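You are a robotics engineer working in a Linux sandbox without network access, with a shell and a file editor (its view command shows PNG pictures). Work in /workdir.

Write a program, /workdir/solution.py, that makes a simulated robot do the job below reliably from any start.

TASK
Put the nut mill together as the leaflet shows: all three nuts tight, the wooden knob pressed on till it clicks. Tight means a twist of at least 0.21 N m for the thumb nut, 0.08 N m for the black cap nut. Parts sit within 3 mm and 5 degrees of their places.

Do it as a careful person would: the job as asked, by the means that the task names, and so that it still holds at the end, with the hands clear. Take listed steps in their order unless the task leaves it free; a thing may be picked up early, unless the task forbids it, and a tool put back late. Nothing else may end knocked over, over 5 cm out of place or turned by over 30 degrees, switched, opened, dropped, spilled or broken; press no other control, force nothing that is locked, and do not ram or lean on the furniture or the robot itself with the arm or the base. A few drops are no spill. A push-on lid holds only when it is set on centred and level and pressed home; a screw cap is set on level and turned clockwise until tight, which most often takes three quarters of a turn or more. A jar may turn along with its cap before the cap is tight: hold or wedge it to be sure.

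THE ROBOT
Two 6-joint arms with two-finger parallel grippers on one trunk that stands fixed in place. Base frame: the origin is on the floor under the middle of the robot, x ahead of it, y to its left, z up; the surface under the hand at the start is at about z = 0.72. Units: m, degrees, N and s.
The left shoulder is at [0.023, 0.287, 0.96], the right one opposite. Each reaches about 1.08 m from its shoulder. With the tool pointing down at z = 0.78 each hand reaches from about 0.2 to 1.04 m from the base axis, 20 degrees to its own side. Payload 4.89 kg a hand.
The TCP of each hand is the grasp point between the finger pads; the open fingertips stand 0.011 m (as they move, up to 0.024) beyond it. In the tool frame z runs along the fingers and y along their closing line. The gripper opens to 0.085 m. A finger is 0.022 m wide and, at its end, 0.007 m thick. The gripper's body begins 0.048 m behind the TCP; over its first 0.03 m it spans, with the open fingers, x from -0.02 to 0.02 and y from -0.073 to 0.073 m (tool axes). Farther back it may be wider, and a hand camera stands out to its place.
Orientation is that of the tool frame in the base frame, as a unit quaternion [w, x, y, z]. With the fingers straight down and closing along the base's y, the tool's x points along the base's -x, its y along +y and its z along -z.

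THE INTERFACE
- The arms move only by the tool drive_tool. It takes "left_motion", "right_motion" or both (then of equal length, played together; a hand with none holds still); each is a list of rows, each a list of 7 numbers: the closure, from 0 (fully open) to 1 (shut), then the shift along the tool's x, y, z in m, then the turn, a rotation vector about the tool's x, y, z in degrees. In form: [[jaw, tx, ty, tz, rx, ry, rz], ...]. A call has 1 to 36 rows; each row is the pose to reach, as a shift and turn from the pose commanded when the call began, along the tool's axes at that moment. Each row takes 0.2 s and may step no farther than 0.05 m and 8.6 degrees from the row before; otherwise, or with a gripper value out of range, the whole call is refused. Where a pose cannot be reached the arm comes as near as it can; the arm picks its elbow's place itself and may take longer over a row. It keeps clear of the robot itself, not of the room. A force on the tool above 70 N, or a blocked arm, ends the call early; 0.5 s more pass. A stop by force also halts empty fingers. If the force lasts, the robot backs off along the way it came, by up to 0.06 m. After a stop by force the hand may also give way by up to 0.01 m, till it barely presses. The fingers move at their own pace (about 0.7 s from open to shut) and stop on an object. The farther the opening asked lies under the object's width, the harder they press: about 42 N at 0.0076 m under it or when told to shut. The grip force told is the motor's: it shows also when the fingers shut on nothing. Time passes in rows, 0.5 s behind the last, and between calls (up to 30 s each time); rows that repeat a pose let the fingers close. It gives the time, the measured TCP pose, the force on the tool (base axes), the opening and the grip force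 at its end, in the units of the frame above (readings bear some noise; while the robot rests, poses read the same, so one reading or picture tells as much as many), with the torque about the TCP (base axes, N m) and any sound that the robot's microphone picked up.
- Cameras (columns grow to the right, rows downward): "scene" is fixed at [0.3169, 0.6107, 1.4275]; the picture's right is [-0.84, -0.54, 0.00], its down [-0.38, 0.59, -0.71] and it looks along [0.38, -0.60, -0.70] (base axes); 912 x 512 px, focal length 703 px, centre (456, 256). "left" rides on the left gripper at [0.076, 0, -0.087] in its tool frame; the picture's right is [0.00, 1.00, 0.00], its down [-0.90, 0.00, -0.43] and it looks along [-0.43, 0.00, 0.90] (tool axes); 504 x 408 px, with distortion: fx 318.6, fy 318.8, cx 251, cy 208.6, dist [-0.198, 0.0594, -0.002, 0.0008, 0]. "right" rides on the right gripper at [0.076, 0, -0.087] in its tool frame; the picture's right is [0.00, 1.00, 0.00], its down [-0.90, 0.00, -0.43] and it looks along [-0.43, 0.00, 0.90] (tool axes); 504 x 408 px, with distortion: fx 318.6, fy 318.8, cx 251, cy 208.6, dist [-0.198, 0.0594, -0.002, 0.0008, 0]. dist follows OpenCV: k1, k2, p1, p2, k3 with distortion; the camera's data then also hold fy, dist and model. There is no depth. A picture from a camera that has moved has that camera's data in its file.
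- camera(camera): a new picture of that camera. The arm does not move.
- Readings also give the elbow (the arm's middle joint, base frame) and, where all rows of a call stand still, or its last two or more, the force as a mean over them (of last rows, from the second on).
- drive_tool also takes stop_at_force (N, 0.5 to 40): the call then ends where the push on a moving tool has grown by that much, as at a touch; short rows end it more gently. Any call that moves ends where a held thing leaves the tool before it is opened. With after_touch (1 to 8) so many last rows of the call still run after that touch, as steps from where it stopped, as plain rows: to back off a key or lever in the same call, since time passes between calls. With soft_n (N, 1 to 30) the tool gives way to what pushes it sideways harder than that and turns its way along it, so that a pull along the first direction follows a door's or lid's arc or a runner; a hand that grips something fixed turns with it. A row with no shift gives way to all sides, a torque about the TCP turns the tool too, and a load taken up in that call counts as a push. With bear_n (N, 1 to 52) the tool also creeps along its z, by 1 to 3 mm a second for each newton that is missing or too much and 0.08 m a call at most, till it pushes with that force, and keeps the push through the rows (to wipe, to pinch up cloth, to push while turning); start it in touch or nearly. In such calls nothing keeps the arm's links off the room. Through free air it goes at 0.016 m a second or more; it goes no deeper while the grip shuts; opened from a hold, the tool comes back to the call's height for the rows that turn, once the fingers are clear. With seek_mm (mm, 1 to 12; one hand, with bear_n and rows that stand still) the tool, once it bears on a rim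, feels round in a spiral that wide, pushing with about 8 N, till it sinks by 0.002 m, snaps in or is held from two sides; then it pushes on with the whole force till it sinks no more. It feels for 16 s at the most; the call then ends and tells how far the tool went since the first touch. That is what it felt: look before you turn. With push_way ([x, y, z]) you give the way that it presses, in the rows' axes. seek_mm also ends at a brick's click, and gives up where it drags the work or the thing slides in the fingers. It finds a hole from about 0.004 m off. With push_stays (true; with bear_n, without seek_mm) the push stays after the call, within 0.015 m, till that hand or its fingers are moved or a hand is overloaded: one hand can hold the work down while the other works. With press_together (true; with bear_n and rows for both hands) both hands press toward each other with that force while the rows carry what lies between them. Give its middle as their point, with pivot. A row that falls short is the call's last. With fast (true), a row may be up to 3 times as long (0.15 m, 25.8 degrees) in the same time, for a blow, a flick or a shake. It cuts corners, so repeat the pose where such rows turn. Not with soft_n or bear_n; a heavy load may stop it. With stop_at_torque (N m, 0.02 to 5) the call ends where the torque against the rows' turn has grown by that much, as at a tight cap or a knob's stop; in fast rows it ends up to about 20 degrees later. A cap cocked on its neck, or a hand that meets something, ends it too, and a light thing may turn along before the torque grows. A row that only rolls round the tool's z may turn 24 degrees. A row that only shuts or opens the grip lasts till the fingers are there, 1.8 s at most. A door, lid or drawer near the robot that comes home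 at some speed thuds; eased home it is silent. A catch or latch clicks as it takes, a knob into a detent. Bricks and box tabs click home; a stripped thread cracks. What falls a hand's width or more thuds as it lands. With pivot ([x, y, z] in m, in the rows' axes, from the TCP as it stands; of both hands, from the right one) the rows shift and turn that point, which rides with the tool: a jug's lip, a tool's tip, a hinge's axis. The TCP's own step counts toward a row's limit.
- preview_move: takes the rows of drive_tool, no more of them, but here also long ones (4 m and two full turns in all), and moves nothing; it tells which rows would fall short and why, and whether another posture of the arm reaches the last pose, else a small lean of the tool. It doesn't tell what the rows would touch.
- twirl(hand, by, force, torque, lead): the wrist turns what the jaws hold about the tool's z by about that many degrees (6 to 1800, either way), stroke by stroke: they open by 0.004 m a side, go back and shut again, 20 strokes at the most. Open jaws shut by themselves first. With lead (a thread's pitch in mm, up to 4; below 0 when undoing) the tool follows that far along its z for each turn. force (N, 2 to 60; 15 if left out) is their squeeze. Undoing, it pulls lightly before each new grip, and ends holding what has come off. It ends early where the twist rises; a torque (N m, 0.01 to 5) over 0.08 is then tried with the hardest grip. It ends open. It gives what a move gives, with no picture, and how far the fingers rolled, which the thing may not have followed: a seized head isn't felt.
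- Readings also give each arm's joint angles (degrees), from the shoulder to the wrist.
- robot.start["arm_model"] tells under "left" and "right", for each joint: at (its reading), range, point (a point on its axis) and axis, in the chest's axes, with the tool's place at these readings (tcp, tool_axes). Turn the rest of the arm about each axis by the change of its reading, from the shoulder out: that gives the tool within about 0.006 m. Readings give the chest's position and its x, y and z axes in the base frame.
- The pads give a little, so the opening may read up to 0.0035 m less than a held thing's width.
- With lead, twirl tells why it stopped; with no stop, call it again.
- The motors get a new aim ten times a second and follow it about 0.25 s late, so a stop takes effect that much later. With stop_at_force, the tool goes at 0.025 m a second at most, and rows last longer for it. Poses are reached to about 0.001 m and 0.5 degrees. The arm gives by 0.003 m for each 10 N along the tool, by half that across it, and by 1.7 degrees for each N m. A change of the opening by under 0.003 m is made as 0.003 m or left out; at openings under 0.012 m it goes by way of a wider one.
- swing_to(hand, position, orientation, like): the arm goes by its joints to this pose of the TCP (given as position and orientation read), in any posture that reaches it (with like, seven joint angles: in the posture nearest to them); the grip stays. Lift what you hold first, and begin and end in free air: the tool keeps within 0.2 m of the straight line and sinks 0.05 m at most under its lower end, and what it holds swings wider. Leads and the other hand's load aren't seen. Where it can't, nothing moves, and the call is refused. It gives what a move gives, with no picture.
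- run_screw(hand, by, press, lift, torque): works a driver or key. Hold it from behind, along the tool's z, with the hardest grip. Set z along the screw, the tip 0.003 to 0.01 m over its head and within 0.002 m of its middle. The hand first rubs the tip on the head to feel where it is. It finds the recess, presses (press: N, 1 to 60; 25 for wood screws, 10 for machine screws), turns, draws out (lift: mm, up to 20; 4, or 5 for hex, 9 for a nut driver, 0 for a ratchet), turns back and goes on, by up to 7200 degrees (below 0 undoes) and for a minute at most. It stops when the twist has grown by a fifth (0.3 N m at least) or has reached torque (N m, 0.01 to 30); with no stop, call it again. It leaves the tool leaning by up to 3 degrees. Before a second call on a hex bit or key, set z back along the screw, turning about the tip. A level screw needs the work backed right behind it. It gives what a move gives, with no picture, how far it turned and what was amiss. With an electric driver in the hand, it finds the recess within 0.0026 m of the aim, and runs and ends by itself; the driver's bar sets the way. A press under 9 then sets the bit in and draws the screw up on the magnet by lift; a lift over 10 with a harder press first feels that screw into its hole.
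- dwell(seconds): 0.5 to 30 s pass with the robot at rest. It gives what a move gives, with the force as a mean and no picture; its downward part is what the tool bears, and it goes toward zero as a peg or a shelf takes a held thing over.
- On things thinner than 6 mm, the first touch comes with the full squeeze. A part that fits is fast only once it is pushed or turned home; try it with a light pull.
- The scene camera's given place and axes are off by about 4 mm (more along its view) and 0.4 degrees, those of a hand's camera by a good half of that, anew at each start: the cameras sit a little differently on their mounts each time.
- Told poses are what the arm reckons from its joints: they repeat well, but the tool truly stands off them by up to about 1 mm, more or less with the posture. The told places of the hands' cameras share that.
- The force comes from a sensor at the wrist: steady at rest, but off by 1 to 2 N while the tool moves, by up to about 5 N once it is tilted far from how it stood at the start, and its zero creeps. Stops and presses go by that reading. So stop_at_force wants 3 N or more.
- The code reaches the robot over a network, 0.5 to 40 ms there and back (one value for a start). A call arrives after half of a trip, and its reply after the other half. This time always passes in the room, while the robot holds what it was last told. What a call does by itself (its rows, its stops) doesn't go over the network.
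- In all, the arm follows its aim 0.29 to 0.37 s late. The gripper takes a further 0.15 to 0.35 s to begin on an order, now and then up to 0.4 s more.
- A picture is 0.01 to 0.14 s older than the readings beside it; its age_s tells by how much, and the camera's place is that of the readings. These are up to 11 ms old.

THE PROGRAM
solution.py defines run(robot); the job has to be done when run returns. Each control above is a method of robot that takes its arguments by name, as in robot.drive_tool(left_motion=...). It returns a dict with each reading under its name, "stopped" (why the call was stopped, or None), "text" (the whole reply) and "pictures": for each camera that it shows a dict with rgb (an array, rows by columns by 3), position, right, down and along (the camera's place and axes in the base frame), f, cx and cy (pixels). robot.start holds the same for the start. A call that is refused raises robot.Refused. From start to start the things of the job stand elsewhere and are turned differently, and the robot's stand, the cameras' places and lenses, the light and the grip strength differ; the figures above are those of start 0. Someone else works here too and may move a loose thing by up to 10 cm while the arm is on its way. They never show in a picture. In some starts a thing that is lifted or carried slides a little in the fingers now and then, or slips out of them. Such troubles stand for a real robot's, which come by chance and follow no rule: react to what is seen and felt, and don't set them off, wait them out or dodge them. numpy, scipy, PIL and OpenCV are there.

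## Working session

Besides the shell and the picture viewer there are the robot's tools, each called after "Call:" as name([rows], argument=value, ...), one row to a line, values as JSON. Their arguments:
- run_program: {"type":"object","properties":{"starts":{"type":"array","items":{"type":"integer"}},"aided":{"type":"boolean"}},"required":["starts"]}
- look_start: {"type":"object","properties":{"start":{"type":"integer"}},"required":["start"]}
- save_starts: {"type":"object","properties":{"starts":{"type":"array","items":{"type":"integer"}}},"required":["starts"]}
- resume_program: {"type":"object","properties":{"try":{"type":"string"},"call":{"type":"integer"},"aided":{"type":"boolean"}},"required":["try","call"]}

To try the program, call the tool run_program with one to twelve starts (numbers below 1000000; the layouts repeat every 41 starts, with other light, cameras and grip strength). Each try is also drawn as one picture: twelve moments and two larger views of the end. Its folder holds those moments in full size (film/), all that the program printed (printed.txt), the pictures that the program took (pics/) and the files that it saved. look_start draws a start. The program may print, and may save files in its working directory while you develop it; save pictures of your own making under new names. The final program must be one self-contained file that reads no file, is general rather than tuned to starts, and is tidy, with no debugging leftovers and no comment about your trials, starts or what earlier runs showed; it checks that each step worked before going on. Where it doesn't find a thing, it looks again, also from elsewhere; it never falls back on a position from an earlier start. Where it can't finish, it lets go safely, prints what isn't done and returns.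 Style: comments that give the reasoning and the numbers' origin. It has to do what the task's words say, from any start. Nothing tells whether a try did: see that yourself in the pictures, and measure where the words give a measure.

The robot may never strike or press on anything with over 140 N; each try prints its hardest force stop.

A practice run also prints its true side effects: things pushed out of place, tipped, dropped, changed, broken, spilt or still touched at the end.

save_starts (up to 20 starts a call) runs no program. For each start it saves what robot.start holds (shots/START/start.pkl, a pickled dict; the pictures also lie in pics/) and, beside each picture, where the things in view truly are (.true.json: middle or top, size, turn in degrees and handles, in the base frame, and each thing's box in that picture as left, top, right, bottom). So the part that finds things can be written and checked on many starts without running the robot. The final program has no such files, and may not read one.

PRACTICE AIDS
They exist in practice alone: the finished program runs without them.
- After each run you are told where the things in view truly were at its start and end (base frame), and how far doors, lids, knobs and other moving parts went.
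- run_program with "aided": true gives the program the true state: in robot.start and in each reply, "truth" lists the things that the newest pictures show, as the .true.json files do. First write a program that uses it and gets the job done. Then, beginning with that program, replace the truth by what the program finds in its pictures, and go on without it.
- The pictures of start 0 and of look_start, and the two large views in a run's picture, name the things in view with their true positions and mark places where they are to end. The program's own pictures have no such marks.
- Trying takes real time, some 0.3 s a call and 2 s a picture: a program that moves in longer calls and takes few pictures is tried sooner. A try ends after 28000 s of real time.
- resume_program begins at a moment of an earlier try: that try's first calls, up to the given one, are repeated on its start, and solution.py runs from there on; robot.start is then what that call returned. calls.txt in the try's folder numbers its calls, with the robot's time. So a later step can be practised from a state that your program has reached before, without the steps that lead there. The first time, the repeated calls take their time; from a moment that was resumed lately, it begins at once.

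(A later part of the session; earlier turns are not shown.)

```bash
cd /workdir && cat mock.py; cat dev/trace.py; cat dev/drops.py
```

```text
"""Kinematic stand-in for the robot: catches Python bugs and planning failures. Vision is stubbed."""
import glob,pickle,sys,time,traceback,resource
exec(''.join(open(f).read() for f in sorted(glob.glob('/workdir/src/[0-9]*.py'))))
np.set_printoptions(precision=3,suppress=True,linewidth=160)
SH=dict(mill=MILL,lboard=LEFT_BOARD,rboard=RIGHT_BOARD,drawer=DRAWER,ring=RING,hopper=HOPPER,shaft=SHAFT,bridge=BRIDGE,nut=NUT,bush=BUSH,collar=COLLAR,crank=CRANK,cap=CAP,knob=KNOB)
VERBOSE=False
class Refused(Exception): pass
class Robot:
    Refused=Refused
    def __init__(s,start):
        F=pickle.load(open('/workdir/v/found%d.pkl'%start,'rb')); s.W={}
        for h in F.values():
            for k,p in h.items():
                if k.rstrip('2') in SH: s.W[k]=Thing(SH[k.rstrip('2')],p.copy(),.5)
        s.mill=s.W['mill']; s.t=0; s.calls=0; s.pics=0
        s.pose={'left':frame((.65,.12,1.005))@DOWN,'right':frame((.65,-.38,1.02))@DOWN}; s.gap={'left':FULL_GAP,'right':FULL_GAP}
        s.hold={'left':None,'right':None}; s.M={'left':0,'right':0}; s.spin={}; s.heard=None; s.clicked=False
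        s.start=s.reply(None)
    def reply(s,stopped):
        r={'stopped':stopped,'t':s.t}
        for h in s.pose:
            r[h+'_position']=s.pose[h][:3,3].copy(); r[h+'_orientation']=np.roll(Rotation.from_matrix(s.pose[h][:3,:3]).as_quat(),1)
            r[h+'_finger_gap']=s.gap[h]; r[h+'_contact_force']=[0,0,0]; r[h+'_moment']=[0,0,s.M[h]]
        if s.heard: r['heard']=s.heard; s.heard=None
        return r
    def camera(s,camera):
        s.pics+=1; s.t+=.1; c=s.pose[camera]@NOMINAL_MOUNT
        return {'pictures':{camera:dict(rgb=np.zeros((408,504,3),np.uint8),right=c[:3,0],down=c[:3,1],along=c[:3,2],f=318.,cx=251,cy=208)}}
    def local(s,th): return inverse(s.mill.pose)@th.pose
    def jaws(s,h,want):
        if want>s.gap[h]:
            s.gap[h]=want
            if s.hold[h]:
                n=s.hold[h][0]; s.hold[h]=None; s.M[h]=0; th=s.W[n]; p=s.local(th)[:3,3]/MM
                if VERBOSE: print('   let go',n,p,'axis',th.axis)
                if n=='drawer' and abs(p[0])<2: th.pose=s.mill.pose@shift(0,p[1]*MM,.01)
                for m,z in dict(ring=80,hopper=91.5,shaft=61,bridge=146,bush=146.5,collar=164,crank=176).items():
                    if n==m and np.hypot(*p[:2])<2:
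                        if th.axis[2]<0: th.pose=th.pose@about(th.shape.middle,turn(Y,180))
                        th.pose[2,3]=s.mill.pose[2,3]+z*MM
                if n=='knob' and p[2]>150: th.pose[2,3]=s.mill.pose[2,3]+.194
            return
        if s.hold[h]: return
        best=None
        for n,th in s.W.items():
            P=apply(inverse(s.pose[h])@th.pose,th.shape.skin); tip=fingertip(s.gap[h])
            P=P[(abs(P[:,0])<.011)&(P[:,2]<fingertip(s.gap[h])+.3*MM)&(P[:,2]>tip-.038)&(abs(P[:,1])<s.gap[h]/2)]
            if len(P) and (not best or np.ptp(P[:,1])>best[0]): best=np.ptp(P[:,1]),n
        if best and best[1]=='shaft' and s.local(s.W['shaft'])[2,3]>.05: s.gap[h]=.0086; return
        if best and best[0]>want:
            s.gap[h]=best[0]; s.hold[h]=best[1],inverse(s.pose[h])@s.W[best[1]].pose
            if VERBOSE: print('   holds',best[1],'%.1f'%(best[0]*1000),h,'lean %.0f'%leaning(s.pose[h]))
        else: s.gap[h]=want
    def drive_tool(s,left_motion=None,right_motion=None,**o):
        h='left' if left_motion else 'right'; rows=np.array(left_motion or right_motion); s.calls+=1
        assert 1<=len(rows)<=36 and 0<=rows[:,0].min() and rows[:,0].max()<=1,rows
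        base=prev=s.pose[h]; stopped=None; s.t+=.6
        poses=[base@screw(np.r_[r[1:4],np.radians(r[4:])]) for r in rows]
        for a,b in zip([base]+poses,poses):
            d=unscrew(inverse(a)@b); ang=np.degrees(np.linalg.norm(d[3:])); roll=np.degrees(np.linalg.norm(d[3:5]))<.3 and np.linalg.norm(d[:3])<.002
            if np.linalg.norm(d[:3])>.05 or ang>(24 if roll else 8.6): print('ROW TOO LONG',d[:3],np.degrees(d[3:]),where())
        room=posture(h,np.array(poses))[0].min()
        if room<0: print('  OUT OF REACH %.1f'%room,where())
        g0=s.gap[h]; s.jaws(h,(1-rows[0,0])*FULL_GAP)
        if len(rows)==1 and abs(g0-s.gap[h])>MM: s.t+=.8
        worst=(1,None)
        for p in poses:
            s.t+=max(.2,apart(s.pose[h],p)[0]/.025 if 'stop_at_force' in o else 0)
            if s.hold[h]:
                n,rel=s.hold[h]; th=s.W[n]; q=s.local(th)[:3,3]/MM; thread={'nut':(154,161),'nut2':(154,161),'cap':(188,196)}.get(n)
                turned=-np.degrees(unscrew(p@inverse(s.pose[h]))[5])
                if thread and abs(q[1])<3 and abs(q[0])<66 and q[2]>150 and q[2]<thread[1]+2.6 and (abs(turned)>.5 or n in s.spin):
                    if n=='cap' and s.spin.get(n,0)>2300 and apart(s.pose[{'left':'right','right':'left'}[h]],s.mill.pose)[0]>.3:
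                        for m in('crank',)+(('knob',) if s.local(s.W['knob'])[2,3]>.15 else ()): s.W[m].pose=about(th.pose[:3,3],turn(Z,-turned))@s.W[m].pose
                    else:
                        s.spin[n]=s.spin.get(n,0)+turned; full=(thread[1]-thread[0])/1.25*360
                        th.pose[2,3]=s.mill.pose[2,3]+max(thread[0],thread[1]-s.spin[n]/360*1.25)*MM; s.M[h]=max(0,s.spin[n]-full)*.0125
                        if s.M[h]>o.get('stop_at_torque',9): stopped='torque'
                else: th.pose=p@rel
            s.pose[h]=p
            d=s.W['drawer']; q=apply(inverse(d.pose),apply(p,(0,0,fingertip(0))))
            if s.gap[h]<MM and abs(q[0])<.01 and -.1<q[1]<0 and 0<q[2]<.05:
                y=s.local(d)[1,3]+q[1]+.1
                if y>-.0055: y=-.0055; stopped='force'
                d.pose=s.mill.pose@shift(0,y,.01)
            for n,th in s.W.items():
                if not s.hold[h] or n!=s.hold[h][0]:
                    c=clearance(arm_balls(h,p,s.gap[h],stride=2),[th],.005,-np.inf); worst=min(worst,(float(c),n))
            if stopped: break
        if o.get('bear_n',0)>=30 and not s.clicked: s.clicked=True; s.heard='snap'; s.W['knob'].pose[2,3]=s.mill.pose[2,3]+.188
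        if worst[0]<0 and VERBOSE: print('   touches %s %.1f'%(worst[1],worst[0]*1000),where())
        return s.reply(stopped)
def where(): return '/'.join(f.name for f in traceback.extract_stack()[3:-2] if f.name not in('drive','move','<lambda>','persist','run'))
def true_near(shape,pose,far=.012):
    c=[t for t in R.W.values() if t.shape is shape]; t=min(c,key=lambda t:np.linalg.norm(t.middle-apply(pose,shape.middle)))
    return t if np.linalg.norm(t.middle-apply(pose,shape.middle))<far else None
def fit(shape,pose,views,slack,others=(),widths=FINE,at=None):
    t=true_near(shape,pose)
    if not t: return pose,0.05
    for v in views:
        if len(outline_in(v,t,[o for o in others if o.shape is not shape])[0])<25: print('  few edge points',shape.name,len(outline_in(v,t,others)[0]),where())
    if shape in(MILL,CRANK,DRAWER): return t.pose.copy(),.5
    return frame(t.middle-apply(pose,shape.middle))@pose,.5
def settle(shape,poses,views,known):
    t=true_near(shape,poses[0]); return Thing(shape,t.pose.copy(),.5) if t else Thing(shape,poses[0],.05)
class Search:
    def __init__(s,views,low,high,known): s.low,s.high,s.known=low,high,list(known)
    def find(s,shape,hints=(),places=5):
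        for t in R.W.values():
            if t.shape is shape and np.all(t.middle[:2]>s.low) and np.all(t.middle[:2]<s.high) and not any(k.shape is shape and np.linalg.norm(k.middle-t.middle)<.02 for k in s.known): return Thing(shape,t.pose.copy(),.5)
        return Thing(shape,np.eye(4))
calibrate=face=face_mill=balance=lambda *a:None
face_ring=lambda pose,*a:(pose,.3)
nudged=lambda shape,poses,views:poses[8:]
colour_match=lambda *a:1.
_persist=persist
def persist(bench,name,step,tries=2):
    t,c=R.t,time.process_time(); ok=_persist(bench,name,step,tries)
    if VERBOSE: print('== %s sim %.0f cpu %.1f'%(name,R.t-t,time.process_time()-c))
    elif time.process_time()-c>12: print('  slow %s cpu %.0f'%(name,time.process_time()-c))
    return ok
_aside=set_aside
def set_aside(bench,part,*a,**k):
    t=time.process_time(); r=_aside(bench,part,*a,**k); print('  set aside',part.shape.name,r,'%.1fs'%(time.process_time()-t)); return r
if __name__=='__main__':
    A=sys.argv[1:]; VERBOSE='v' in A; A=[a for a in A if a!='v']
    ALL=sorted(int(f[16:-4]) for f in glob.glob('/workdir/v/found*.pkl'))
    for start in ALL[int(A[0][1])::2] if A[0][0]=='h' else map(int,A):
        print('#### start',start); R=Robot(start); c=time.process_time()
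        try: run(R)
        except Exception: traceback.print_exc(file=sys.stdout)


# ======== development logging
import pickle, sys, time, traceback, resource
np.set_printoptions(precision=1, suppress=True, linewidth=200)
_T = open('trace.txt', 'w'); _V = open('views.pkl', 'wb'); _S = dict(n=0, bench=None, truth={}, t=0)
def _where():
    skip = ('drive', 'move', '<lambda>', 'persist', 'run', 'refit_host', '<genexpr>', '<listcomp>', 'try_to_go', '<module>')
    return '/'.join(f.name for f in traceback.extract_stack() if f.filename.endswith('solution.py') and f.name not in skip and f.name[0] != '_')
def _log(*a): print(*a, file=_T, flush=True)
def _rel(pose):
    b = _S['bench']; return inverse(b.mill.pose) @ pose if b and b.mill else pose
def _p6(pose): return unscrew(pose) * np.repeat((1000, 57.296), 3)
_take = Arm.take_reply
def _take2(self, reply, trust):
    aim = self.aim; r = _take(self, reply, trust); _S['t'] = reply['t']
    extra = {k[:50]: str(v)[:160] for k, v in reply.items() if not (k.startswith(('left_', 'right_', 'chest', 'stop')) or k in ('text', 'pictures', 'truth', 't') or 'joints allow' in k)}
    _log('%6.1f' % reply['t'], self.side[0], _rel(self.pose)[:3, 3] * 1000, 'off', (self.pose - aim)[:3, 3] * 1000, '%.1fd' % apart(aim, self.pose)[1], 'F', self.force,
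         'Mz %.2f' % self.read('moment')[2], 'gap %.1f' % (self.gap * 1000), _where(), ('STOP ' + r[:110]) if r else '', extra or '')
    if reply['t'] > _S.get("cap", 1800): raise _Cap()
    return r
class _Cap(BaseException): pass
Arm.take_reply = _take2
def _look(self):
    r = self.robot.camera(camera=self.side); pic = r['pictures'][self.side]
    v = View(pic, self.pose, self.mount, self.gain, self.gap); v.n = _S['n']; _S['n'] += 1; b = _S['bench']
    v.truth = r.get('truth') or []
    meta = {k: x for k, x in pic.items() if k != 'rgb'}
    pickle.dump(dict(n=v.n, t=_S['t'], where=_where(), side=self.side, png=cv2.imencode('.png', v.rgb)[1], meta=meta, pose=self.pose, mount=self.mount.copy(), gain=self.gain.copy(), gap=self.gap,
                     truth=v.truth, things=[(t.shape.name, t.pose, t in b.mounted) for t in b.things], load=self.load and (self.load.shape.name, self.load.pose)), _V); _V.flush()
    _log('       view', v.n, _where())
    return v
Arm.look = _look
_NAMES = {'bush': 'white bush', 'collar': 'blue collar', 'cap nut': 'black cap nut', 'crank': 'mill crank', 'hopper': 'red hopper', 'drawer': 'catch drawer', 'bridge': 'black bridge', 'knob': 'wooden knob', 'parts board': 'mill parts board'}
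def _err(shape, pose, views):
    c = [t for v in views[-1:] for t in getattr(v, 'truth', []) if t['name'] == _NAMES.get(shape.name, shape.name)]
    if not c: return ''
    m = apply(pose, shape.middle); t = min(c, key=lambda t: np.linalg.norm(m - t['centre']))
    return 'ERR %s tilt %.0f/%s' % ((m - t['centre']) * 1000, angle_between(pose[:3, 2], Z), t.get('tilt'))
_fit = fit
def fit(shape, pose, views, slack, others=(), widths=FINE, at=None):
    out, score = _fit(shape, pose, views, slack, others, widths, at); w = _where()
    if not w.endswith(('judged/fit', 'best_fit/fit', 'fit_load/fit')):
        _log('         fit', shape.name, w.split('/')[-2], [v.n for v in views], 'score %.2f' % score, 'moved', (apply(out, shape.middle) - apply(pose, shape.middle)) * 1000, '%.1fd' % apart(pose, out)[1], _err(shape, out, views))
    return out, score
_best_fit = best_fit
def best_fit(shape, starts, views, *a, **k):
    out, score = _best_fit(shape, starts, views, *a, **k)
    _log('         best', shape.name, _where().split('/')[-2], [v.n for v in views], 'score %.2f' % score, 'moved', (apply(out, shape.middle) - apply(starts[0], shape.middle)) * 1000, '%.1fd' % apart(starts[0], out)[1], _err(shape, out, views))
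    return out, score
_fit_load = fit_load
def fit_load(arm, view, *a, **k):
    out, score = _fit_load(arm, view, *a, **k); s = arm.load.shape
    if 'refit_load' not in _where(): _log('         load', s.name, view.n, 'score %.2f' % score, 'moved', (apply(out, s.middle) - arm.load.middle) * 1000, _err(s, view.tool @ out, [view]))
    else: _S['scores'] = _S.get('scores', []) + [score]
    return out, score
_refit_load = refit_load
def refit_load(arm, view, *a):
    s = arm.load.shape; before = arm.load.pose; _S['scores'] = []; seen = _refit_load(arm, view, *a); out = arm.load.pose
    _log('         reload', s.name, view.n, 'score %.2f/%.2f' % (_S['scores'][-1], max(_S['scores'][:-1])), 'moved', (apply(out, s.middle) - apply(before, s.middle)) * 1000, '%.1fd' % apart(before, out)[1], _err(s, view.tool @ out, [view]))
    return seen
_settle = settle
def settle(shape, poses, views, known):
    t = _settle(shape, poses, views, known)
    if 'look_closely' in _where(): _log('         settle', shape.name, [v.n for v in views], 'score %.2f' % t.score, _rel(frame(t.middle))[:3, 3] * 1000, _err(shape, t.pose, views))
    return t
_find = Search.find
def _find2(self, shape, *a, **k):
    t = _find(self, shape, *a, **k); _log('         found', shape.name, 'score %.2f' % t.score, t.middle * 1000, 'yaw %.0f' % heading(t.pose), next((e for e in (_err(shape, t.pose, [v]) for v in self.views) if e), '')); return t
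Search.find = _find2
_pick = pick
def pick(bench, part, plan):
    g = plan.grip; _log('       PLAN', part.shape.name, plan.arm.side, 'cost %.1f/%.1f' % (plan.cost, g.cost), 'width %.0f' % (g.width * 1000), 'lean %.0f -> %.0f' % (leaning(plan.start @ g.pose), leaning(plan.way[-1] @ g.pose)), 'grip', _p6(g.pose)[:3])
    return _pick(bench, part, plan)
_stroke = Spanner.stroke
def _stroke2(self, torque):
    r = _stroke(self, torque); _log('       STROKE to %.0f of %d twist %.3f' % (self.angle, self.twirl.span, r)); return r
Spanner.stroke = _stroke2
_trouble = Trouble.__init__
def _trouble2(self, *a): _log('TROUBLE', a[0], _where()); Exception.__init__(self, *a)
Trouble.__init__ = _trouble2
_run = run
def run(robot):
    with contextlib.suppress(SystemExit): _run(robot)
    print('t %.0f' % _S['t'])
_persist = persist
def persist(bench, name, step, tries=4):
    _S['bench'] = bench; _log('=====', name); c = time.process_time()
    try: ok = _persist(bench, name, step, tries)
    except _Cap:
        _log('TIME CAP'); print('TIME CAP in', name); raise SystemExit
    except Exception:
        _log(traceback.format_exc()); print(traceback.format_exc()[-600:]); ok = False
    if not ok and name in ('drawer', 'hopper', 'first thumb nut', 'second thumb nut', 'crank turned for the knob'):
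        print('SKIPPED', name); ok = True
        with contextlib.suppress(Trouble): recover(bench)
    _log('      ', name, 'cpu %.0f' % (time.process_time() - c), 'rss', resource.getrusage(0).ru_maxrss // 1000, 'mounts', [_p6(inverse(NOMINAL_MOUNT) @ a.mount) for a in bench.arms] if name[:4] == 'find' else '')
    return ok


# ======== development only: my own deliberate drops, to exercise the recovery paths
_carry = carry
def carry(bench, arm, pose):
    if 'drop' not in _S:
        rng = _S['rng'] = np.random.default_rng(int(abs(bench.mill.pose[:2, 3]).sum() * 1e7) % 100003)
        names = ['drawer', 'grinding ring', 'hopper', 'grinding shaft', 'bridge', 'thumb nut', 'bush', 'collar', 'crank', 'cap nut', 'knob']
        _S['drop'] = list(rng.choice(names, 2, replace=False, p=np.array([1, 1, 1, .5, 1, 1, 1.3, 1.2, 1.5, 1.5, 1]) / 12)); print('test drops:', *_S['drop'])
    if arm.load.shape.name in _S['drop'] and apart(arm.taken, arm.pose)[0] < 0.01:
        _S['drop'].remove(arm.load.shape.name); h = _S['rng'].uniform(0.04, 0.08); _log('       TEST DROP', arm.load.shape.name, 'from %.0f' % (h * 1000))
        arm.move(shift(z=h) @ arm.aim, step=0.02); arm.set_jaws(arm.grip.width + 6 * MM); arm.set_jaws(0)
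        raise Trouble('test drop of the ' + arm.load.shape.name)
    return _carry(bench, arm, pose)
```

```bash
cd /workdir && cat src/40_arms.py src/50_room.py
```

```text
# ---------------------------------------------------------------- the arms

DOWN = turn(Y, 180)  # fingers straight down, closing along the base's y

# Link lengths as they follow from the joint axes in robot.start["arm_model"]; the left arm mirrors the right.
SHOULDER = np.array([0.06, -0.42, 0.96])
UPPER_ARM, FOREARM, WRIST_ASIDE, WRIST_AHEAD, WRIST_TO_TCP = 0.425, 0.392, 0.134, 0.1, 0.242


def posture(side, poses):
    """For each tool pose: the degrees that the tightest joint has left (below 0: out of reach), and
    points along the forearm and the wrist."""
    mirror = np.array([1, -1 if side == "left" else 1, 1])
    poses = np.reshape(poses, (-1, 4, 4))
    tool_x, tool_z = poses[:, :3, 0] * mirror, poses[:, :3, 2] * mirror
    wrist = poses[:, :3, 3] * mirror - WRIST_TO_TCP * tool_z - SHOULDER
    pan = np.arctan2(wrist[:, 1], wrist[:, 0]) - np.arcsin(WRIST_ASIDE / np.maximum(np.hypot(*wrist.T[:2]), 0.2))
    out = np.c_[np.cos(pan), np.sin(pan), 0 * pan]
    aside = np.cross(Z, out)
    ahead = unit(np.cross(tool_z, aside))
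    knuckle = wrist - WRIST_AHEAD * ahead
    end = knuckle - WRIST_ASIDE * aside
    cosine = (np.sum(end ** 2, 1) - UPPER_ARM ** 2 - FOREARM ** 2) / (2 * UPPER_ARM * FOREARM)
    bend = np.arccos(np.clip(cosine, -1, 1))
    lift = np.arctan2(np.sum(end * out, 1), end[:, 2]) - np.arctan2(FOREARM * np.sin(bend), UPPER_ARM + FOREARM * np.cos(bend))
    pitch = np.degrees(lift + bend - np.arctan2(np.sum(ahead * out, 1), ahead[:, 2])) + 90
    yaw = np.degrees(np.arccos(np.clip(np.sum(tool_z * aside, 1), -1, 1)))
    roll = np.degrees(np.arctan2(np.sum(np.cross(-ahead, tool_x) * tool_z, 1), -np.sum(ahead * tool_x, 1)))
    # The arm is kept from its singular postures: a straight elbow, and a wrist that lines up with it.
    room = np.min([np.degrees(bend) - 8, 150 - np.degrees(bend), 65 - abs(yaw - 90), 168 - abs(roll),
                   125 - abs(wrap(pitch - 100))], axis=0)
    elbow = UPPER_ARM * (np.sin(lift)[:, None] * out + np.cos(lift)[:, None] * Z)
    links = [wrist, knuckle, (knuckle + end) / 2, end] + [end + share * (elbow - end) for share in (0.15, 0.3, 0.45, 0.6)]
    return room, (np.stack(links, 1) + SHOULDER) * mirror


def glide(a, b, step, long_way=False):
    """Poses from a to b in steps that one row may take: lean and roll change evenly, the TCP goes straight."""
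    leans = [swing(-Z, pose[:3, 2]) for pose in (a, b)]
    start, end = (heading(inverse(lean) @ pose @ DOWN) for lean, pose in zip(leans, (a, b)))
    roll = wrap(end - start)
    roll -= 360 * np.sign(roll) * long_way
    leans = np.array([unscrew(lean) for lean in leans])
    turned = abs(roll) + 1.1 * np.degrees(np.linalg.norm(leans[1] - leans[0]))
    count = max(1, int(np.ceil(max(np.linalg.norm(b[:3, 3] - a[:3, 3]) / step, turned / 7.5))))
    return [frame(a[:3, 3] + share * (b[:3, 3] - a[:3, 3])) @ screw(leans[0] + share * (leans[1] - leans[0]))
            @ turn(Z, start + share * roll) @ DOWN for share in np.arange(1, count + 1) / count]


class Trouble(Exception):
    """A step did not work out."""


class NoView(Trouble):
    """No hand gets to where it could see a place."""


class Arm:
    """One arm with its gripper and camera. `load` is the thing that it holds, at its pose in the tool's frame."""

    def __init__(self, robot, side):
        self.robot, self.side = robot, side
        self.readings = robot.start
        self.aim = self.pose       # the pose last commanded: rows count from it
        self.opening = FULL_GAP    # the opening last asked for
        self.mount, self.gain = NOMINAL_MOUNT.copy(), np.ones(3)  # the camera's place and colour balance
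        self.load = self.grip = self.taken = None  # what it holds, how, and the tool's pose when it took that
        self.sounds = ""

    def read(self, name):
        return np.array(self.readings[f"{self.side}_{name}"], float)

    @property
    def pose(self):
        return frame(self.read("position"), Rotation.from_quat(np.roll(self.read("orientation"), -1)).as_matrix())

    @property
    def gap(self):
        return float(self.read("finger_gap"))

    @property
    def force(self):
        return self.read("contact_force")

    def reaches(self, poses):
        return posture(self.side, poses)[0].min() > 0

    def take_reply(self, reply, trust):
        """Moves the estimate of the commanded pose toward the reading, by the share `trust`."""
        self.readings = reply
        self.sounds += str(reply.get("heard", ""))
        self.aim = self.aim @ screw(trust * unscrew(inverse(self.aim) @ self.pose))
        return reply["stopped"]

    def drive(self, poses, **options):
        """Runs through poses, one a row. Gives the reason if the move was stopped."""
        poses, stopped = list(poses), None
        while poses and not stopped:
            rows = []
            # A rotation vector is unambiguous only up to half a turn.
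            while poses and len(rows) < 36 and (not rows or apart(self.aim, poses[0])[1] < 170):
                last = poses.pop(0)
                step = unscrew(inverse(self.aim) @ last)
                rows.append([1 - self.opening / FULL_GAP, *step[:3], *np.degrees(step[3:])])
            try:
                reply = self.robot.drive_tool(**{f"{self.side}_motion": np.round(rows, 6).tolist()}, **options)
            except self.robot.Refused as reason:
                raise Trouble(f"a move was refused: {reason}") from reason
            self.aim = last
            stopped = reply["stopped"] or next((key for key in reply if "out of reach" in key), None)
            # A move that stops or feels its own way leaves the command where the tool is. In free air
            # the reading mends what error is left from that; in touch it would only add the arm's give.
            felt = stopped or "bear_n" in options
            self.take_reply(reply, 1.0 if felt else 0.0 if options else 0.5)
            if not options and apart(self.aim, self.pose)[0] > 2.5 * MM:  # more than the arm ever lags
                self.aim = self.pose
        return stopped

    def move(self, pose, step=0.04, **options):
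        return self.drive(glide(self.aim, pose, step), **options)

    def set_jaws(self, opening):
        self.opening = float(np.clip(opening, 0, FULL_GAP))
        self.drive([self.aim])

    def press(self, way, force, rows, **options):
        """Pushes along a direction of the base frame with this force."""
        self.drive([self.aim] * rows, bear_n=force, push_way=(way @ self.aim[:3, :3]).round(4).tolist(), **options)

    def twist(self, point):
        """The torque on the tool about the vertical through a point."""
        return (self.read("moment") + np.cross(self.pose[:3, 3] - point, self.force))[2]

    def look(self):
        return View(self.robot.camera(camera=self.side)["pictures"][self.side], self.pose, self.mount, self.gain, self.gap)


# ---------------------------------------------------------------- keeping clear of things

@functools.cache
def hand_balls(gap_mm):
    """The gripper with its camera as balls (x, y, z, radius) in the tool's frame; the pads are bare points."""
    finger = finger_shape(gap_mm)
    rims = finger.edges[finger.sharp(finger.edges), :3]
    from_tip = fingertip(gap_mm * MM) - finger.skin[:, 2], fingertip(gap_mm * MM) - rims[:, 2]
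    pads = np.vstack([rims[from_tip[1] < 30 * MM], thinned(finger.skin[from_tip[0] < 30 * MM], 7 * MM)])
    links = thinned(finger.skin[from_tip[0] >= 30 * MM], 12 * MM)
    side = np.vstack([np.c_[pads, np.zeros(len(pads))], np.c_[links, np.full(len(links), 3 * MM)]])
    body = [(0, 0, z, 45) for z in range(-130, -300, -25)] + [(81, 0, -99, 31), (53, 0, -112, 24), (-43, 0, -102, 28)]
    return np.vstack([side, side * (1, -1, 1, 1), np.array(body) * MM])


def placed(poses, balls):
    """Balls at one pose, or at each of many."""
    centres = balls[:, :3] @ np.swapaxes(poses[..., :3, :3], -1, -2) + poses[..., None, :3, 3]
    return np.concatenate([centres, np.broadcast_to(balls[:, 3:], centres.shape[:-1] + (1,))], -1)


def skin_balls(thing):
    return np.c_[apply(thing.pose, thing.shape.sparse_skin), np.zeros(len(thing.shape.sparse_skin))]


def arm_balls(side, poses, gap, load=None, stride=1):
    """What the hand holds, the hand, the wrist and the forearm as balls in the base frame."""
    own = hand_balls(round(gap / MM))[::stride]
    links = posture(side, poses)[1].reshape(np.shape(poses)[:-2] + (-1, 3))
    return np.concatenate([placed(poses, np.vstack([skin_balls(load), own]) if load else own),
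                           np.concatenate([links, np.full(links.shape[:-1] + (1,), 0.062)], -1)], -2)


def clearance(balls, things, enough=0.02, table=TABLE_Z):
    """The least distance of each set of balls from the table and the things; more than `enough` isn't told apart."""
    flat = balls.reshape(-1, 4)
    gaps = np.minimum(enough, flat[:, 2] - flat[:, 3] - table)
    for thing in things:
        low, high = thing.shape.bounds
        corners = apply(thing.pose, list(itertools.product(*zip(low, high))))
        near = np.flatnonzero(flat[:, 2] - flat[:, 3] < corners[:, 2].max() + enough)
        for k in (0, 1):
            reach = flat[near, 3] + enough
            near = near[(flat[near, k] + reach > corners[:, k].min()) & (flat[near, k] - reach < corners[:, k].max())]
        if len(near):
            gaps[near] = np.minimum(gaps[near], thing.distance(flat[near, :3]) - flat[near, 3])
    return gaps.reshape(balls.shape[:-1]).min(-1)


def gap_between(balls, others):
    """Roughly how far two arms' balls stay apart; the many small ones are thinned out."""
    ours, theirs = (np.concatenate([b[..., :-18:12, :], b[..., -18:, :]], -2).reshape(-1, 4) for b in (balls, others))
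    return np.min(cdist(ours[:, :3], theirs[:, :3]) - ours[:, 3:] - theirs[:, 3])


TRAVEL_HEIGHT = TABLE_Z + 0.075  # over any loose part, even one that someone has moved


def route(side, start, goal, gap, load, things, other, leeway=0.0):
    """The rows of the lowest way (up, across, down) that is in reach and clear of everything, or None.

    other: the balls of the other arm. leeway: by how much the margins may be cut."""
    home = SHOULDER * (1, -1 if side == "left" else 1, 1)
    ends = np.array([start, goal])
    tight = clearance(arm_balls(side, ends, gap, load), things, 4.5 * MM)
    if tight[1] < -leeway:
        return None

    def raised(pose, height, inward):
        pull = unit((home - pose[:3, 3]) * (1, 1, 0)) * inward
        return shift(pull[0], pull[1], max(0, height - pose[2, 3])) @ pose

    def clear(rows):
        # 15 mm cover the corners that the lagging arm cuts; near its ends the way may be as tight as they are.
        poses = np.array(rows + [a @ screw(unscrew(inverse(a) @ b) / 2) for a, b in zip([start] + rows, rows)])
        away = np.array([np.linalg.norm(poses[:, :2, 3] - end[:2, 3], axis=1) + MM * turned_from(poses, end) for end in ends])
        room = np.minimum(15 * MM, np.min(tight[:, None] - 1.5 * MM + 0.5 * away, axis=0)) - leeway
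        balls = arm_balls(side, poses, gap, load)
        return (np.all(clearance(balls, things) >= room) and gap_between(balls, other) > 10 * MM
                and np.all(balls[away.min(0) > 0.04, :, 2] > TRAVEL_HEIGHT))

    step = 0.02 if load else 0.04  # a part is carried at half the speed of the empty hand
    for inward, height in itertools.product((0, 0.04, 0.1), np.arange(min(start[2, 3], goal[2, 3]), 1.12, 0.025)):
        corners = [raised(start, height, inward), raised(goal, height, inward)]
        for long_way in (False, True):
            up, across, down = glide(start, corners[0], step), glide(*corners, step, long_way), glide(corners[1], goal, step)
            if posture(side, up + across + down)[0].min() > 0:
                if clear(up + across + down):
                    # A corner is held for one more row, so that the arm catches up before it turns off.
                    return up + up[-1:] * (len(up) > 1) + across + across[-1:] * (len(down) > 1) + down
                break
    return None


def turned_from(poses, pose):
    """The angles (degrees) between many orientations and one."""
    return np.degrees(np.arccos(np.clip((np.einsum("...ij,ij->...", poses[..., :3, :3], pose[:3, :3]) - 1) / 2, -1, 1)))


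def between(a, b, step):
    """Poses from a to b, at most `step` apart."""
    change = unscrew(inverse(a) @ b)
    count = max(1, int(np.ceil(max(np.linalg.norm(change[:3]) / step, np.degrees(np.linalg.norm(change[3:])) / 5))))
    return [a @ screw(change * share) for share in np.arange(1, count + 1) / count]


def leaning(tools):
    """How far (degrees) tool poses lean from pointing straight down."""
    return np.degrees(np.arccos(np.clip(-tools[..., 2, 2], -1, 1)))


def camera_axes(azimuth, slant, roll):
    """The axes of a camera that stands off the vertical by `slant`, toward `azimuth`, and looks back at the origin."""
    return turn(Z, azimuth) @ turn(Y, slant) @ turn(Z, roll - azimuth) @ frame(axes=np.array([Y, X, -Z]).T)


VIEW_AXES = np.array([camera_axes(azimuth, slant, roll) for slant in (0, 14, 27, 40)
                      for azimuth in range(0, 360, 30 if slant else 360) for roll in range(0, 360, 20)])


def viewpoints(arm, target, distance):
    """All tool poses in reach from which the camera looks at the target, with the camera's pose for each."""
    cameras = VIEW_AXES.copy()
    cameras[:, :3, 3] = target - distance * cameras[:, :3, 2]
    tools = cameras @ inverse(arm.mount)
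    usable = (posture(arm.side, tools)[0] > 8) & (leaning(tools) < 55)
    return tools[usable], cameras[usable]
```

```bash
cd /workdir && cat src/20_shapes.py src/60_grips.py; ls v/found*.pkl
```

```text
# ---------------------------------------------------------------- the things
# All sizes are in mm, measured by fitting these solids to close pictures from many sides.
# A part's origin is the middle of its underside as it sits in the finished mill.

def mill_shape():
    key = np.degrees(np.arcsin(4.5 / 26.2))
    bore = np.vstack([arc(0, 0, 26.2, key - 90, 90 - key, 20), [(4.5, 36), (-4.5, 36)],
                      arc(0, 0, 26.2, 90 + key, 270 - key, 20), [(-4.5, -36), (4.5, -36)]])
    walls = [(73.8, 59.8), (-73.8, 59.8), (-73.8, -59.8), (-46.2, -59.8), (-46.2, 55), (46.2, 55), (46.2, -59.8),
             (73.8, -59.8)]
    post = [(0, 92), (6.4, 92), (6.4, 146), (3.9, 146), (3.9, 168.7), (0, 168.7)]
    return Shape("mill body", [
        Slab(rectangle(-94, 94, -74, 74, 3), 0, 10, colour="black"),
        Slab(walls, 10, 55),
        Slab(rectangle(-73.8, 73.8, -59.8, 59.8), 55, 78, [rectangle(-47, 47, -48, 48)]),
        Slab(rectangle(-76.1, 76.1, -62.1, 62.1, 3), 78, 92, [bore]),
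        Spun(post, shift(63 * MM), "steel"), Spun(post, shift(-63 * MM), "steel"),
        box(-47, 47, -8.7, 8.7, 56.5, 61.5, colour="steel"),
        tube(6.2, 8.7, 61.5, 76, colour="steel")], 4, colour="wood")


MILL = mill_shape()
LEFT_BOARD = Shape("hopper board", [
    box(-150, 150, -105, 105, 0, 8), tube(4.3, 9, 8, 23, at=shift(-16 * MM, -66.3 * MM))], 5, colour="wood")
RIGHT_BOARD = Shape("parts board", [
    box(-150, 150, -105, 105, 0, 8),
    *[box(x - 3.8, x + 3.8, y0, y1, 8, 16) for x, y0, y1 in ((12, -13, 23), (85, -13, 23), (10, 52, 98), (80, 52, 98))],
    *[rod(4.1, 8, 16.5, at=shift(x * MM, y * MM)) for x, y in ((-110, 2.7), (110, -66.3))]], 5, colour="wood")
DRAWER = Shape("drawer", [
    Slab(rectangle(-45, 45, -55.3, 54), 0, 40.6, [rectangle(-41, 41, -54.8, 50)]),
    box(-44, 44, -54.3, 53, 0.01, 4), box(-51.8, 51.8, -62.2, -54.3, 0, 45.5),
    Spun([(0, 61.8), (5.5, 61.8), (5.5, 67), (10.8, 71), (10.8, 84.5), (9.3, 86), (0, 86)],
         shift(z=24.5 * MM) @ turn(X, 90), "brass")], 3, colour="brown")
BARREL = Shape("ring's barrel", [Spun([(20.2, 0), (24.5, 0), (24.5, 12), (29, 12), (29, 22.3), (27.5, 24), (22.2, 24)])])
LUGS = Shape("ring's lugs", [box(-4, 4, 24, 35, 4.2, 12), box(-4, 4, -35, -24, 4.2, 12)], 1, 2, "steel")
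RING = Shape("grinding ring", BARREL.solids + LUGS.solids, 2, 2, "steel")
HOPPER = Shape("hopper", [
    Spun([(30, 0), (33.4, 0), (33.4, 11.5), (34.6, 15.5), (49.4, 37.5), (50.6, 41.5), (50.6, 51), (50.1, 51.9),
          (49.05, 52.2), (48, 51.9), (47.5, 51), (47.5, 42), (46.3, 38), (31.2, 16), (30, 12)])], 3, 0, "red")
SHAFT = Shape("grinding shaft", [
    Spun([(0, 0), (1.5, 0), (3.2, 1), (4, 3), (4, 18), (15.8, 18), (15.8, 21.5), (7.7, 40), (5.8, 40), (5.8, 116),
          (4.6, 116), (4.6, 127), (3.75, 127), (3.75, 137.3), (3, 139.2), (1.2, 140), (0, 140)])], 2, 0, "steel")
BRIDGE = Shape("bridge", [
    Slab(rectangle(-77, 77, -16, 16, 9), 0, 8, [arc(0, 0, 9.85), arc(63, 0, 4.5), arc(-63, 0, 4.5)])], 2.5, 2, "black")
NUT = Shape("thumb nut", [
    Spun([(4.1, 0), (8.7, 0), (8.7, 4.6), (14.1, 4.6), (14.65, 5.1), (14.65, 14.25), (14, 14.9), (4.1, 14.9)])],
    1.5, 0, "brass")
BUSH = Shape("bush", [
    Spun([(6.2, 0), (9.7, 0), (9.7, 7.3), (14.05, 7.3), (14.05, 17.2), (6.2, 17.2)])], 1.5, 0, "white")
COLLAR = Shape("collar", [tube(6.5, 11.65, 0, 11.8)], 1.5, 0, "blue")
CRANK = Shape("crank", [
    Slab(np.vstack([arc(0, 0, 14, 87.3, 272.7, 20), arc(85, 0, 10, -87.3, 87.3, 16)]), 0, 12,
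         [rectangle(-4.5, 4.5, -4.5, 4.5)]),
    rod(3.9, 12, 27, at=shift(85 * MM))], 2, 1, "steel")
CAP = Shape("cap nut", [
    Spun([(0, 12), (4, 12), (4, 0), (14.5, 0), (14.5, 12.1), (12.9, 12.1), (12.9, 17.6), (7.7, 20.3), (0, 20.9)])],
    1.5, 0, "black")
KNOB = Shape("knob", [
    Spun([(0, 15), (4.1, 15), (4.1, 0), (11.85, 0), (12.4, 16.4), (14, 21.9), (13.9, 30.3), (11.7, 32.7), (6, 35.2),
          (0, 36)])], 1.5, 0, "brown")

TABLE_Z = 0.72
BOARD_TOP = 8 * MM
FULL_GAP = 0.0854


def fingertip(gap):
    """How far the fingertips stand beyond the TCP: the fingers swing on links 57.5 mm long."""
    return 0.011 + np.sqrt(0.0575 ** 2 - (0.037 - (FULL_GAP - gap) / 2) ** 2) - 0.044


@functools.cache
def finger_shape(gap_mm):
    """One finger with its linkage (on the +y side), for this opening."""
    half, tip = gap_mm / 2, fingertip(gap_mm * MM) / MM
    knuckle = np.interp(gap_mm, (0, 30, 85), (64, 69, 72)), np.interp(gap_mm, (0, 30, 85), (-62, -72, -92))
    sideways = frame(axes=np.array([Y, Z, X]).T)
    return Shape("finger", [
        Slab([(half + 7.5, tip), (half, tip), (half, tip - 38), (half + 15, tip - 38), (half + 13.5, tip - 4),
              (half + 7.5, tip - 2)], -11, 11, at=sideways),
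        Slab([(half + 15, tip - 33), (half + 0.1, tip - 38), (min(half, 15) + 0.1, -48), (0.1, -48), (0.1, -104),
              (38, -104), (knuckle[0] - 6, knuckle[1] - 9), knuckle, (half + 34, tip - 46)], -19, 19, at=sideways)], 3)


# ---------------------------------------------------------------- choosing a grip

# Two opposite faces that the pads can press on. `at` has its y along the closing line; `patch` is the
# rectangle (x0, x1, z0, z1) that they may touch and `aims` the spots (x, z) in it to aim for, in mm.
Pinch = collections.namedtuple("Pinch", "at width patch aims cost")


def across(width, bottom, top, spin=0):
    """A pinch across a round part, where the pads touch it along a line."""
    return Pinch(turn(Z, spin), width, (0, 0, bottom, top), [(0, (bottom + top) / 2)], 0)


def end_to_end(height, radius):
    return Pinch(shift(z=height / 2 * MM) @ turn(X, 90), height, (-radius, radius, -radius, radius), [(0, 0), (0, radius / 2)], 1.5)


LOOSE = 5  # a grip of this cost carries a part, but doesn't hold it against a push

PINCHES = {
    DRAWER: [Pinch(shift(y=-58.2 * MM), 8, (-50, 50, 10, 45), [(x, 38) for x in (-28, 0, 28)], 0)]
    + [Pinch(turn(Z, spin) @ shift(y=43 * MM), 4, (-50, 50, 10, 40), [(x, 33) for x in (-36, 0, 36)], 1) for spin in (90, -90)],
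    # The ring is best held where the fingers don't hide its lugs.
    RING: [across(58, 12, 22.3, spin)._replace(cost=np.cos(np.radians(spin)) ** 2) for spin in range(0, 180, 18)],
    HOPPER: [Pinch(shift(y=48.5 * MM), 4.4, (-10, 10, 42, 52), [(0, 47)], 0), across(66.8, 0, 11.5)._replace(cost=LOOSE)],
    SHAFT: [Pinch(np.eye(4), 12, (0, 0, 42, 116), [(0, z) for z in range(60, 111, 10)], 0)],
    BRIDGE: [Pinch(np.eye(4), 32, (-68, 68, 0, 8), [(x, 4) for x in (-36, -18, 0, 18, 36)], 0)],
    NUT: [across(29.6, 4.2, 15), end_to_end(15, 7)],
    BUSH: [across(27.4, 7.4, 17.4), end_to_end(17.4, 7)],
    COLLAR: [across(24, 0, 12), end_to_end(12, 9)],
    CRANK: [Pinch(np.eye(4), 28 - max(0, x - 11) * 8 / 85, (0, 85, 0, 12), [(x, 6)], 0) for x in (12, 24, 36, 48, 60)]
    + [Pinch(shift(85 * MM) @ turn(Z, spin), 7.8, (0, 0, 12, 27), [(0, 21)], LOOSE) for spin in range(0, 180, 30)],
    CAP: [across(29.5, 0, 13), end_to_end(21, 7)],
    KNOB: [across(28.2, 21, 31), end_to_end(36.1, 7)],
}
# Where the long parts are best held: the farther from there, the more they twist in the grip. The shaft
# balances there; the crank balances at 40 mm, but it is its hub that has to bear a push.
BALANCE = {SHAFT: (0, 0, 50), CRANK: (33, 0, 6)}

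# The tool's pose in the part's frame, the gap when it holds, and the opening to come and go with.
Grip = collections.namedtuple("Grip", "cost pose width opening")


@functools.cache
def grips(shape):
    """All ways to hold a shape, the firmest first."""
    def room(poses, gap_mm):
        return np.concatenate([clearance(placed(some, hand_balls(gap_mm)), [Thing(shape, np.eye(4))], 3 * MM, -np.inf)
                               for some in np.array_split(poses, 1 + len(poses) // 200)])

    found = []
    balance = np.array(BALANCE[shape]) * MM if shape in BALANCE else shape.middle
    for pinch in PINCHES[shape]:
        x0, x1, z0, z1 = pinch.patch
        patch = np.array([(x, 0, z) for x in np.arange(x0, x1 + 0.1) for z in np.arange(z0, z1 + 0.1)]) * MM
        width, tip = pinch.width * MM, fingertip(pinch.width * MM)
        if shape.folds == 0 and x0 == x1:
            ways = [(lean, 0) for lean in range(-165, 181, 15)]
        else:
            ways = itertools.product(range(-60, 61, 15) if pinch.at[2, 2] else (0,), (0, 180))
        tools, costs = [], []
        spots = list(itertools.product((-6, 0, 6), (1, 3, 4.5, 6, 9, 12, 15)))
        if x0 == x1 and z1 - z0 < 14:  # leaning fingers reach a low part only with their corners
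            spots += itertools.product((-8.5, 8.5), (2, 3))
        for (lean, flip), (x, z), (aside, deep) in itertools.product(ways, pinch.aims, spots):
            tool = (shift(x * MM, 0, z * MM) @ turn(Y, lean) @ turn(Z, flip) @ DOWN @ shift(-aside * MM, 0, deep * MM - tip))
            touch = apply(inverse(tool), patch)
            touch = touch[(abs(touch[:, 0]) < 10.5 * MM) & (touch[:, 2] < tip - 0.4 * MM)]
            spread = np.linalg.norm(np.ptp(touch, axis=0)) / MM if len(touch) else 0
            if spread >= 5:
                centre = touch.mean(0)
                lever = np.linalg.norm(apply(pinch.at @ tool, centre) - balance)
                # Firm: a long contact, well up the pad and in its middle, near the point of balance.
                costs.append(pinch.cost + max(0, 11 - spread) / 4 + max(0, 8 - (tip - centre[2]) / MM) / 5
                             + (centre[0] / (10 * MM)) ** 2 + lever / 0.06 + min(abs(lean), 90) / 120)
                tools.append(pinch.at @ tool)
        tools = np.array(tools)
        # Nothing else of the part may be in the fingers' way as they come and as they close.
        shut = room(tools, round(pinch.width + 1.5)) > 0
        for spare, cost in ((12, 0), (6, 0.7)):
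            opening = max(14, round(pinch.width + spare))
            free = np.minimum(room(tools, opening), room(tools @ shift(z=-0.015), opening)) > 1.5 * MM
            found += [Grip(costs[k] + cost, tools[k], width, opening * MM) for k in np.flatnonzero(shut & free)]
    return sorted(found, key=lambda grip: grip.cost)


def alike(shape, pose):
    """All poses (of a round shape: every 15 degrees) in which the shape fills the same space."""
    if shape.folds == 0 and abs(pose[2, 2]) < 0.999:  # start with its y level, as fingers close best
        pose = pose @ turn(Z, np.degrees(np.arctan2(pose[2, 1], pose[2, 0])))
    poses = [pose @ turn(Z, spin) for spin in np.arange(0, 360, 360 / (shape.folds or 24))]
    if shape is COLLAR:
        poses += [pose @ about(shape.middle, turn(Y, 180)) for pose in poses]
    return np.array(poses)


def strain(side, tools, gaps, things):
    """For each tool pose: how awkward it is (lean, joints near their ends, little room), or infinity."""
    shape, tools = tools.shape[:-2], tools.reshape(-1, 4, 4)
    room, lean = posture(side, tools)[0], leaning(tools)
    cost = np.where((room > 4) & (lean < 63), 0.5 * (lean / 45) ** 2 + np.maximum(0, 16 - room) / 16, np.inf)
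    free = np.full(len(tools), 5 * MM)
    # A few of the hand's balls rule out most poses; only the rest are tried with all of them.
    for stride, gap in [(9, gaps[0])] + [(1, gap) for gap in gaps]:
        live = np.flatnonzero(np.isfinite(cost) & (free > TOUCHING))
        for some in np.array_split(live, 1 + len(live) // (200 * stride)) if len(live) else ():
            free[some] = np.minimum(free[some], clearance(arm_balls(side, tools[some], gap, stride=stride), things, 5 * MM))
    return np.where(free > TOUCHING, cost + (5 * MM - free) / (6 * MM), np.inf).reshape(shape)


TOUCHING = 1.2 * MM  # the tool stands off its told pose by about 1 mm
STANDOFF = shift(z=-0.06)  # from so far back along the fingers the camera sees the part beyond them


class Station:
    """A place where a part is taken or left, and what is in the way there.

    ways: for each way in which the part may stand there, the poses that lead to it; the last is the place itself."""

    def __init__(self, ways, things):
        self.ways, self.things, self.known = ways, things, {}

    def strains(self, arm, choice):
        """For each grip and each way: the strain on this arm."""
        def gaps(grip):
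            return grip.opening, grip.width

        new = sorted((grip for grip in choice if (arm, id(grip)) not in self.known), key=gaps)
        for both, group in itertools.groupby(new, gaps):
            group = list(group)
            tools = self.ways @ np.array([grip.pose for grip in group])[:, None, None]
            costs = strain(arm.side, tools, both, self.things).max(2)
            costs[posture(arm.side, tools[:, :, -1] @ STANDOFF)[0].reshape(costs.shape) < 2] = np.inf
            self.known.update({(arm, id(grip)): cost for grip, cost in zip(group, costs)})
        return [self.known[arm, id(grip)] for grip in choice]


def station_at(shape, pose, things):
    return Station(alike(shape, pose)[:, None], things)


# `start` is the pose in which the part is taken, `way` the poses that lead to its goal.
Plan = collections.namedtuple("Plan", "cost arm grip start way")


def plans(arms, choice, source, goal):
    """Ways to bring a part from one station to another with one of these grips, about in the order of their cost."""
    queue, count = [], itertools.count()
    for first in range(0, len(choice), 40):
        for arm in arms:
            batch = choice[first:first + 40]
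            for station in sorted((source, goal), key=lambda station: -len(station.known)):
                batch = [grip for grip, cost in zip(batch, station.strains(arm, batch)) if np.isfinite(cost.min())]
            for grip, take, leave in zip(batch, source.strains(arm, batch), goal.strains(arm, batch)):
                for k in np.argsort(take)[:3]:
                    tool = source.ways[k, -1] @ grip.pose
                    roll = turned_from(goal.ways[:, -1] @ grip.pose, tool) + turned_from(arm.aim, tool)
                    total = grip.cost + take[k] + leave + roll / 900
                    if np.isfinite(total.min()):
                        plan = Plan(total.min(), arm, grip, source.ways[k, -1], goal.ways[np.argmin(total)])
                        heapq.heappush(queue, (plan.cost, next(count), plan))
        while queue and (first + 40 >= len(choice) or queue[0][0] < choice[first + 40].cost + 1.2):
            yield heapq.heappop(queue)[2]
v/found41.pkl
v/found42.pkl
v/found43.pkl
v/found44.pkl
v/found45.pkl
v/found46.pkl
v/found47.pkl
v/found48.pkl
v/found49.pkl
v/found50.pkl
v/found51.pkl
v/found52.pkl
v/found53.pkl
v/found54.pkl
v/found55.pkl
v/found63.pkl
```

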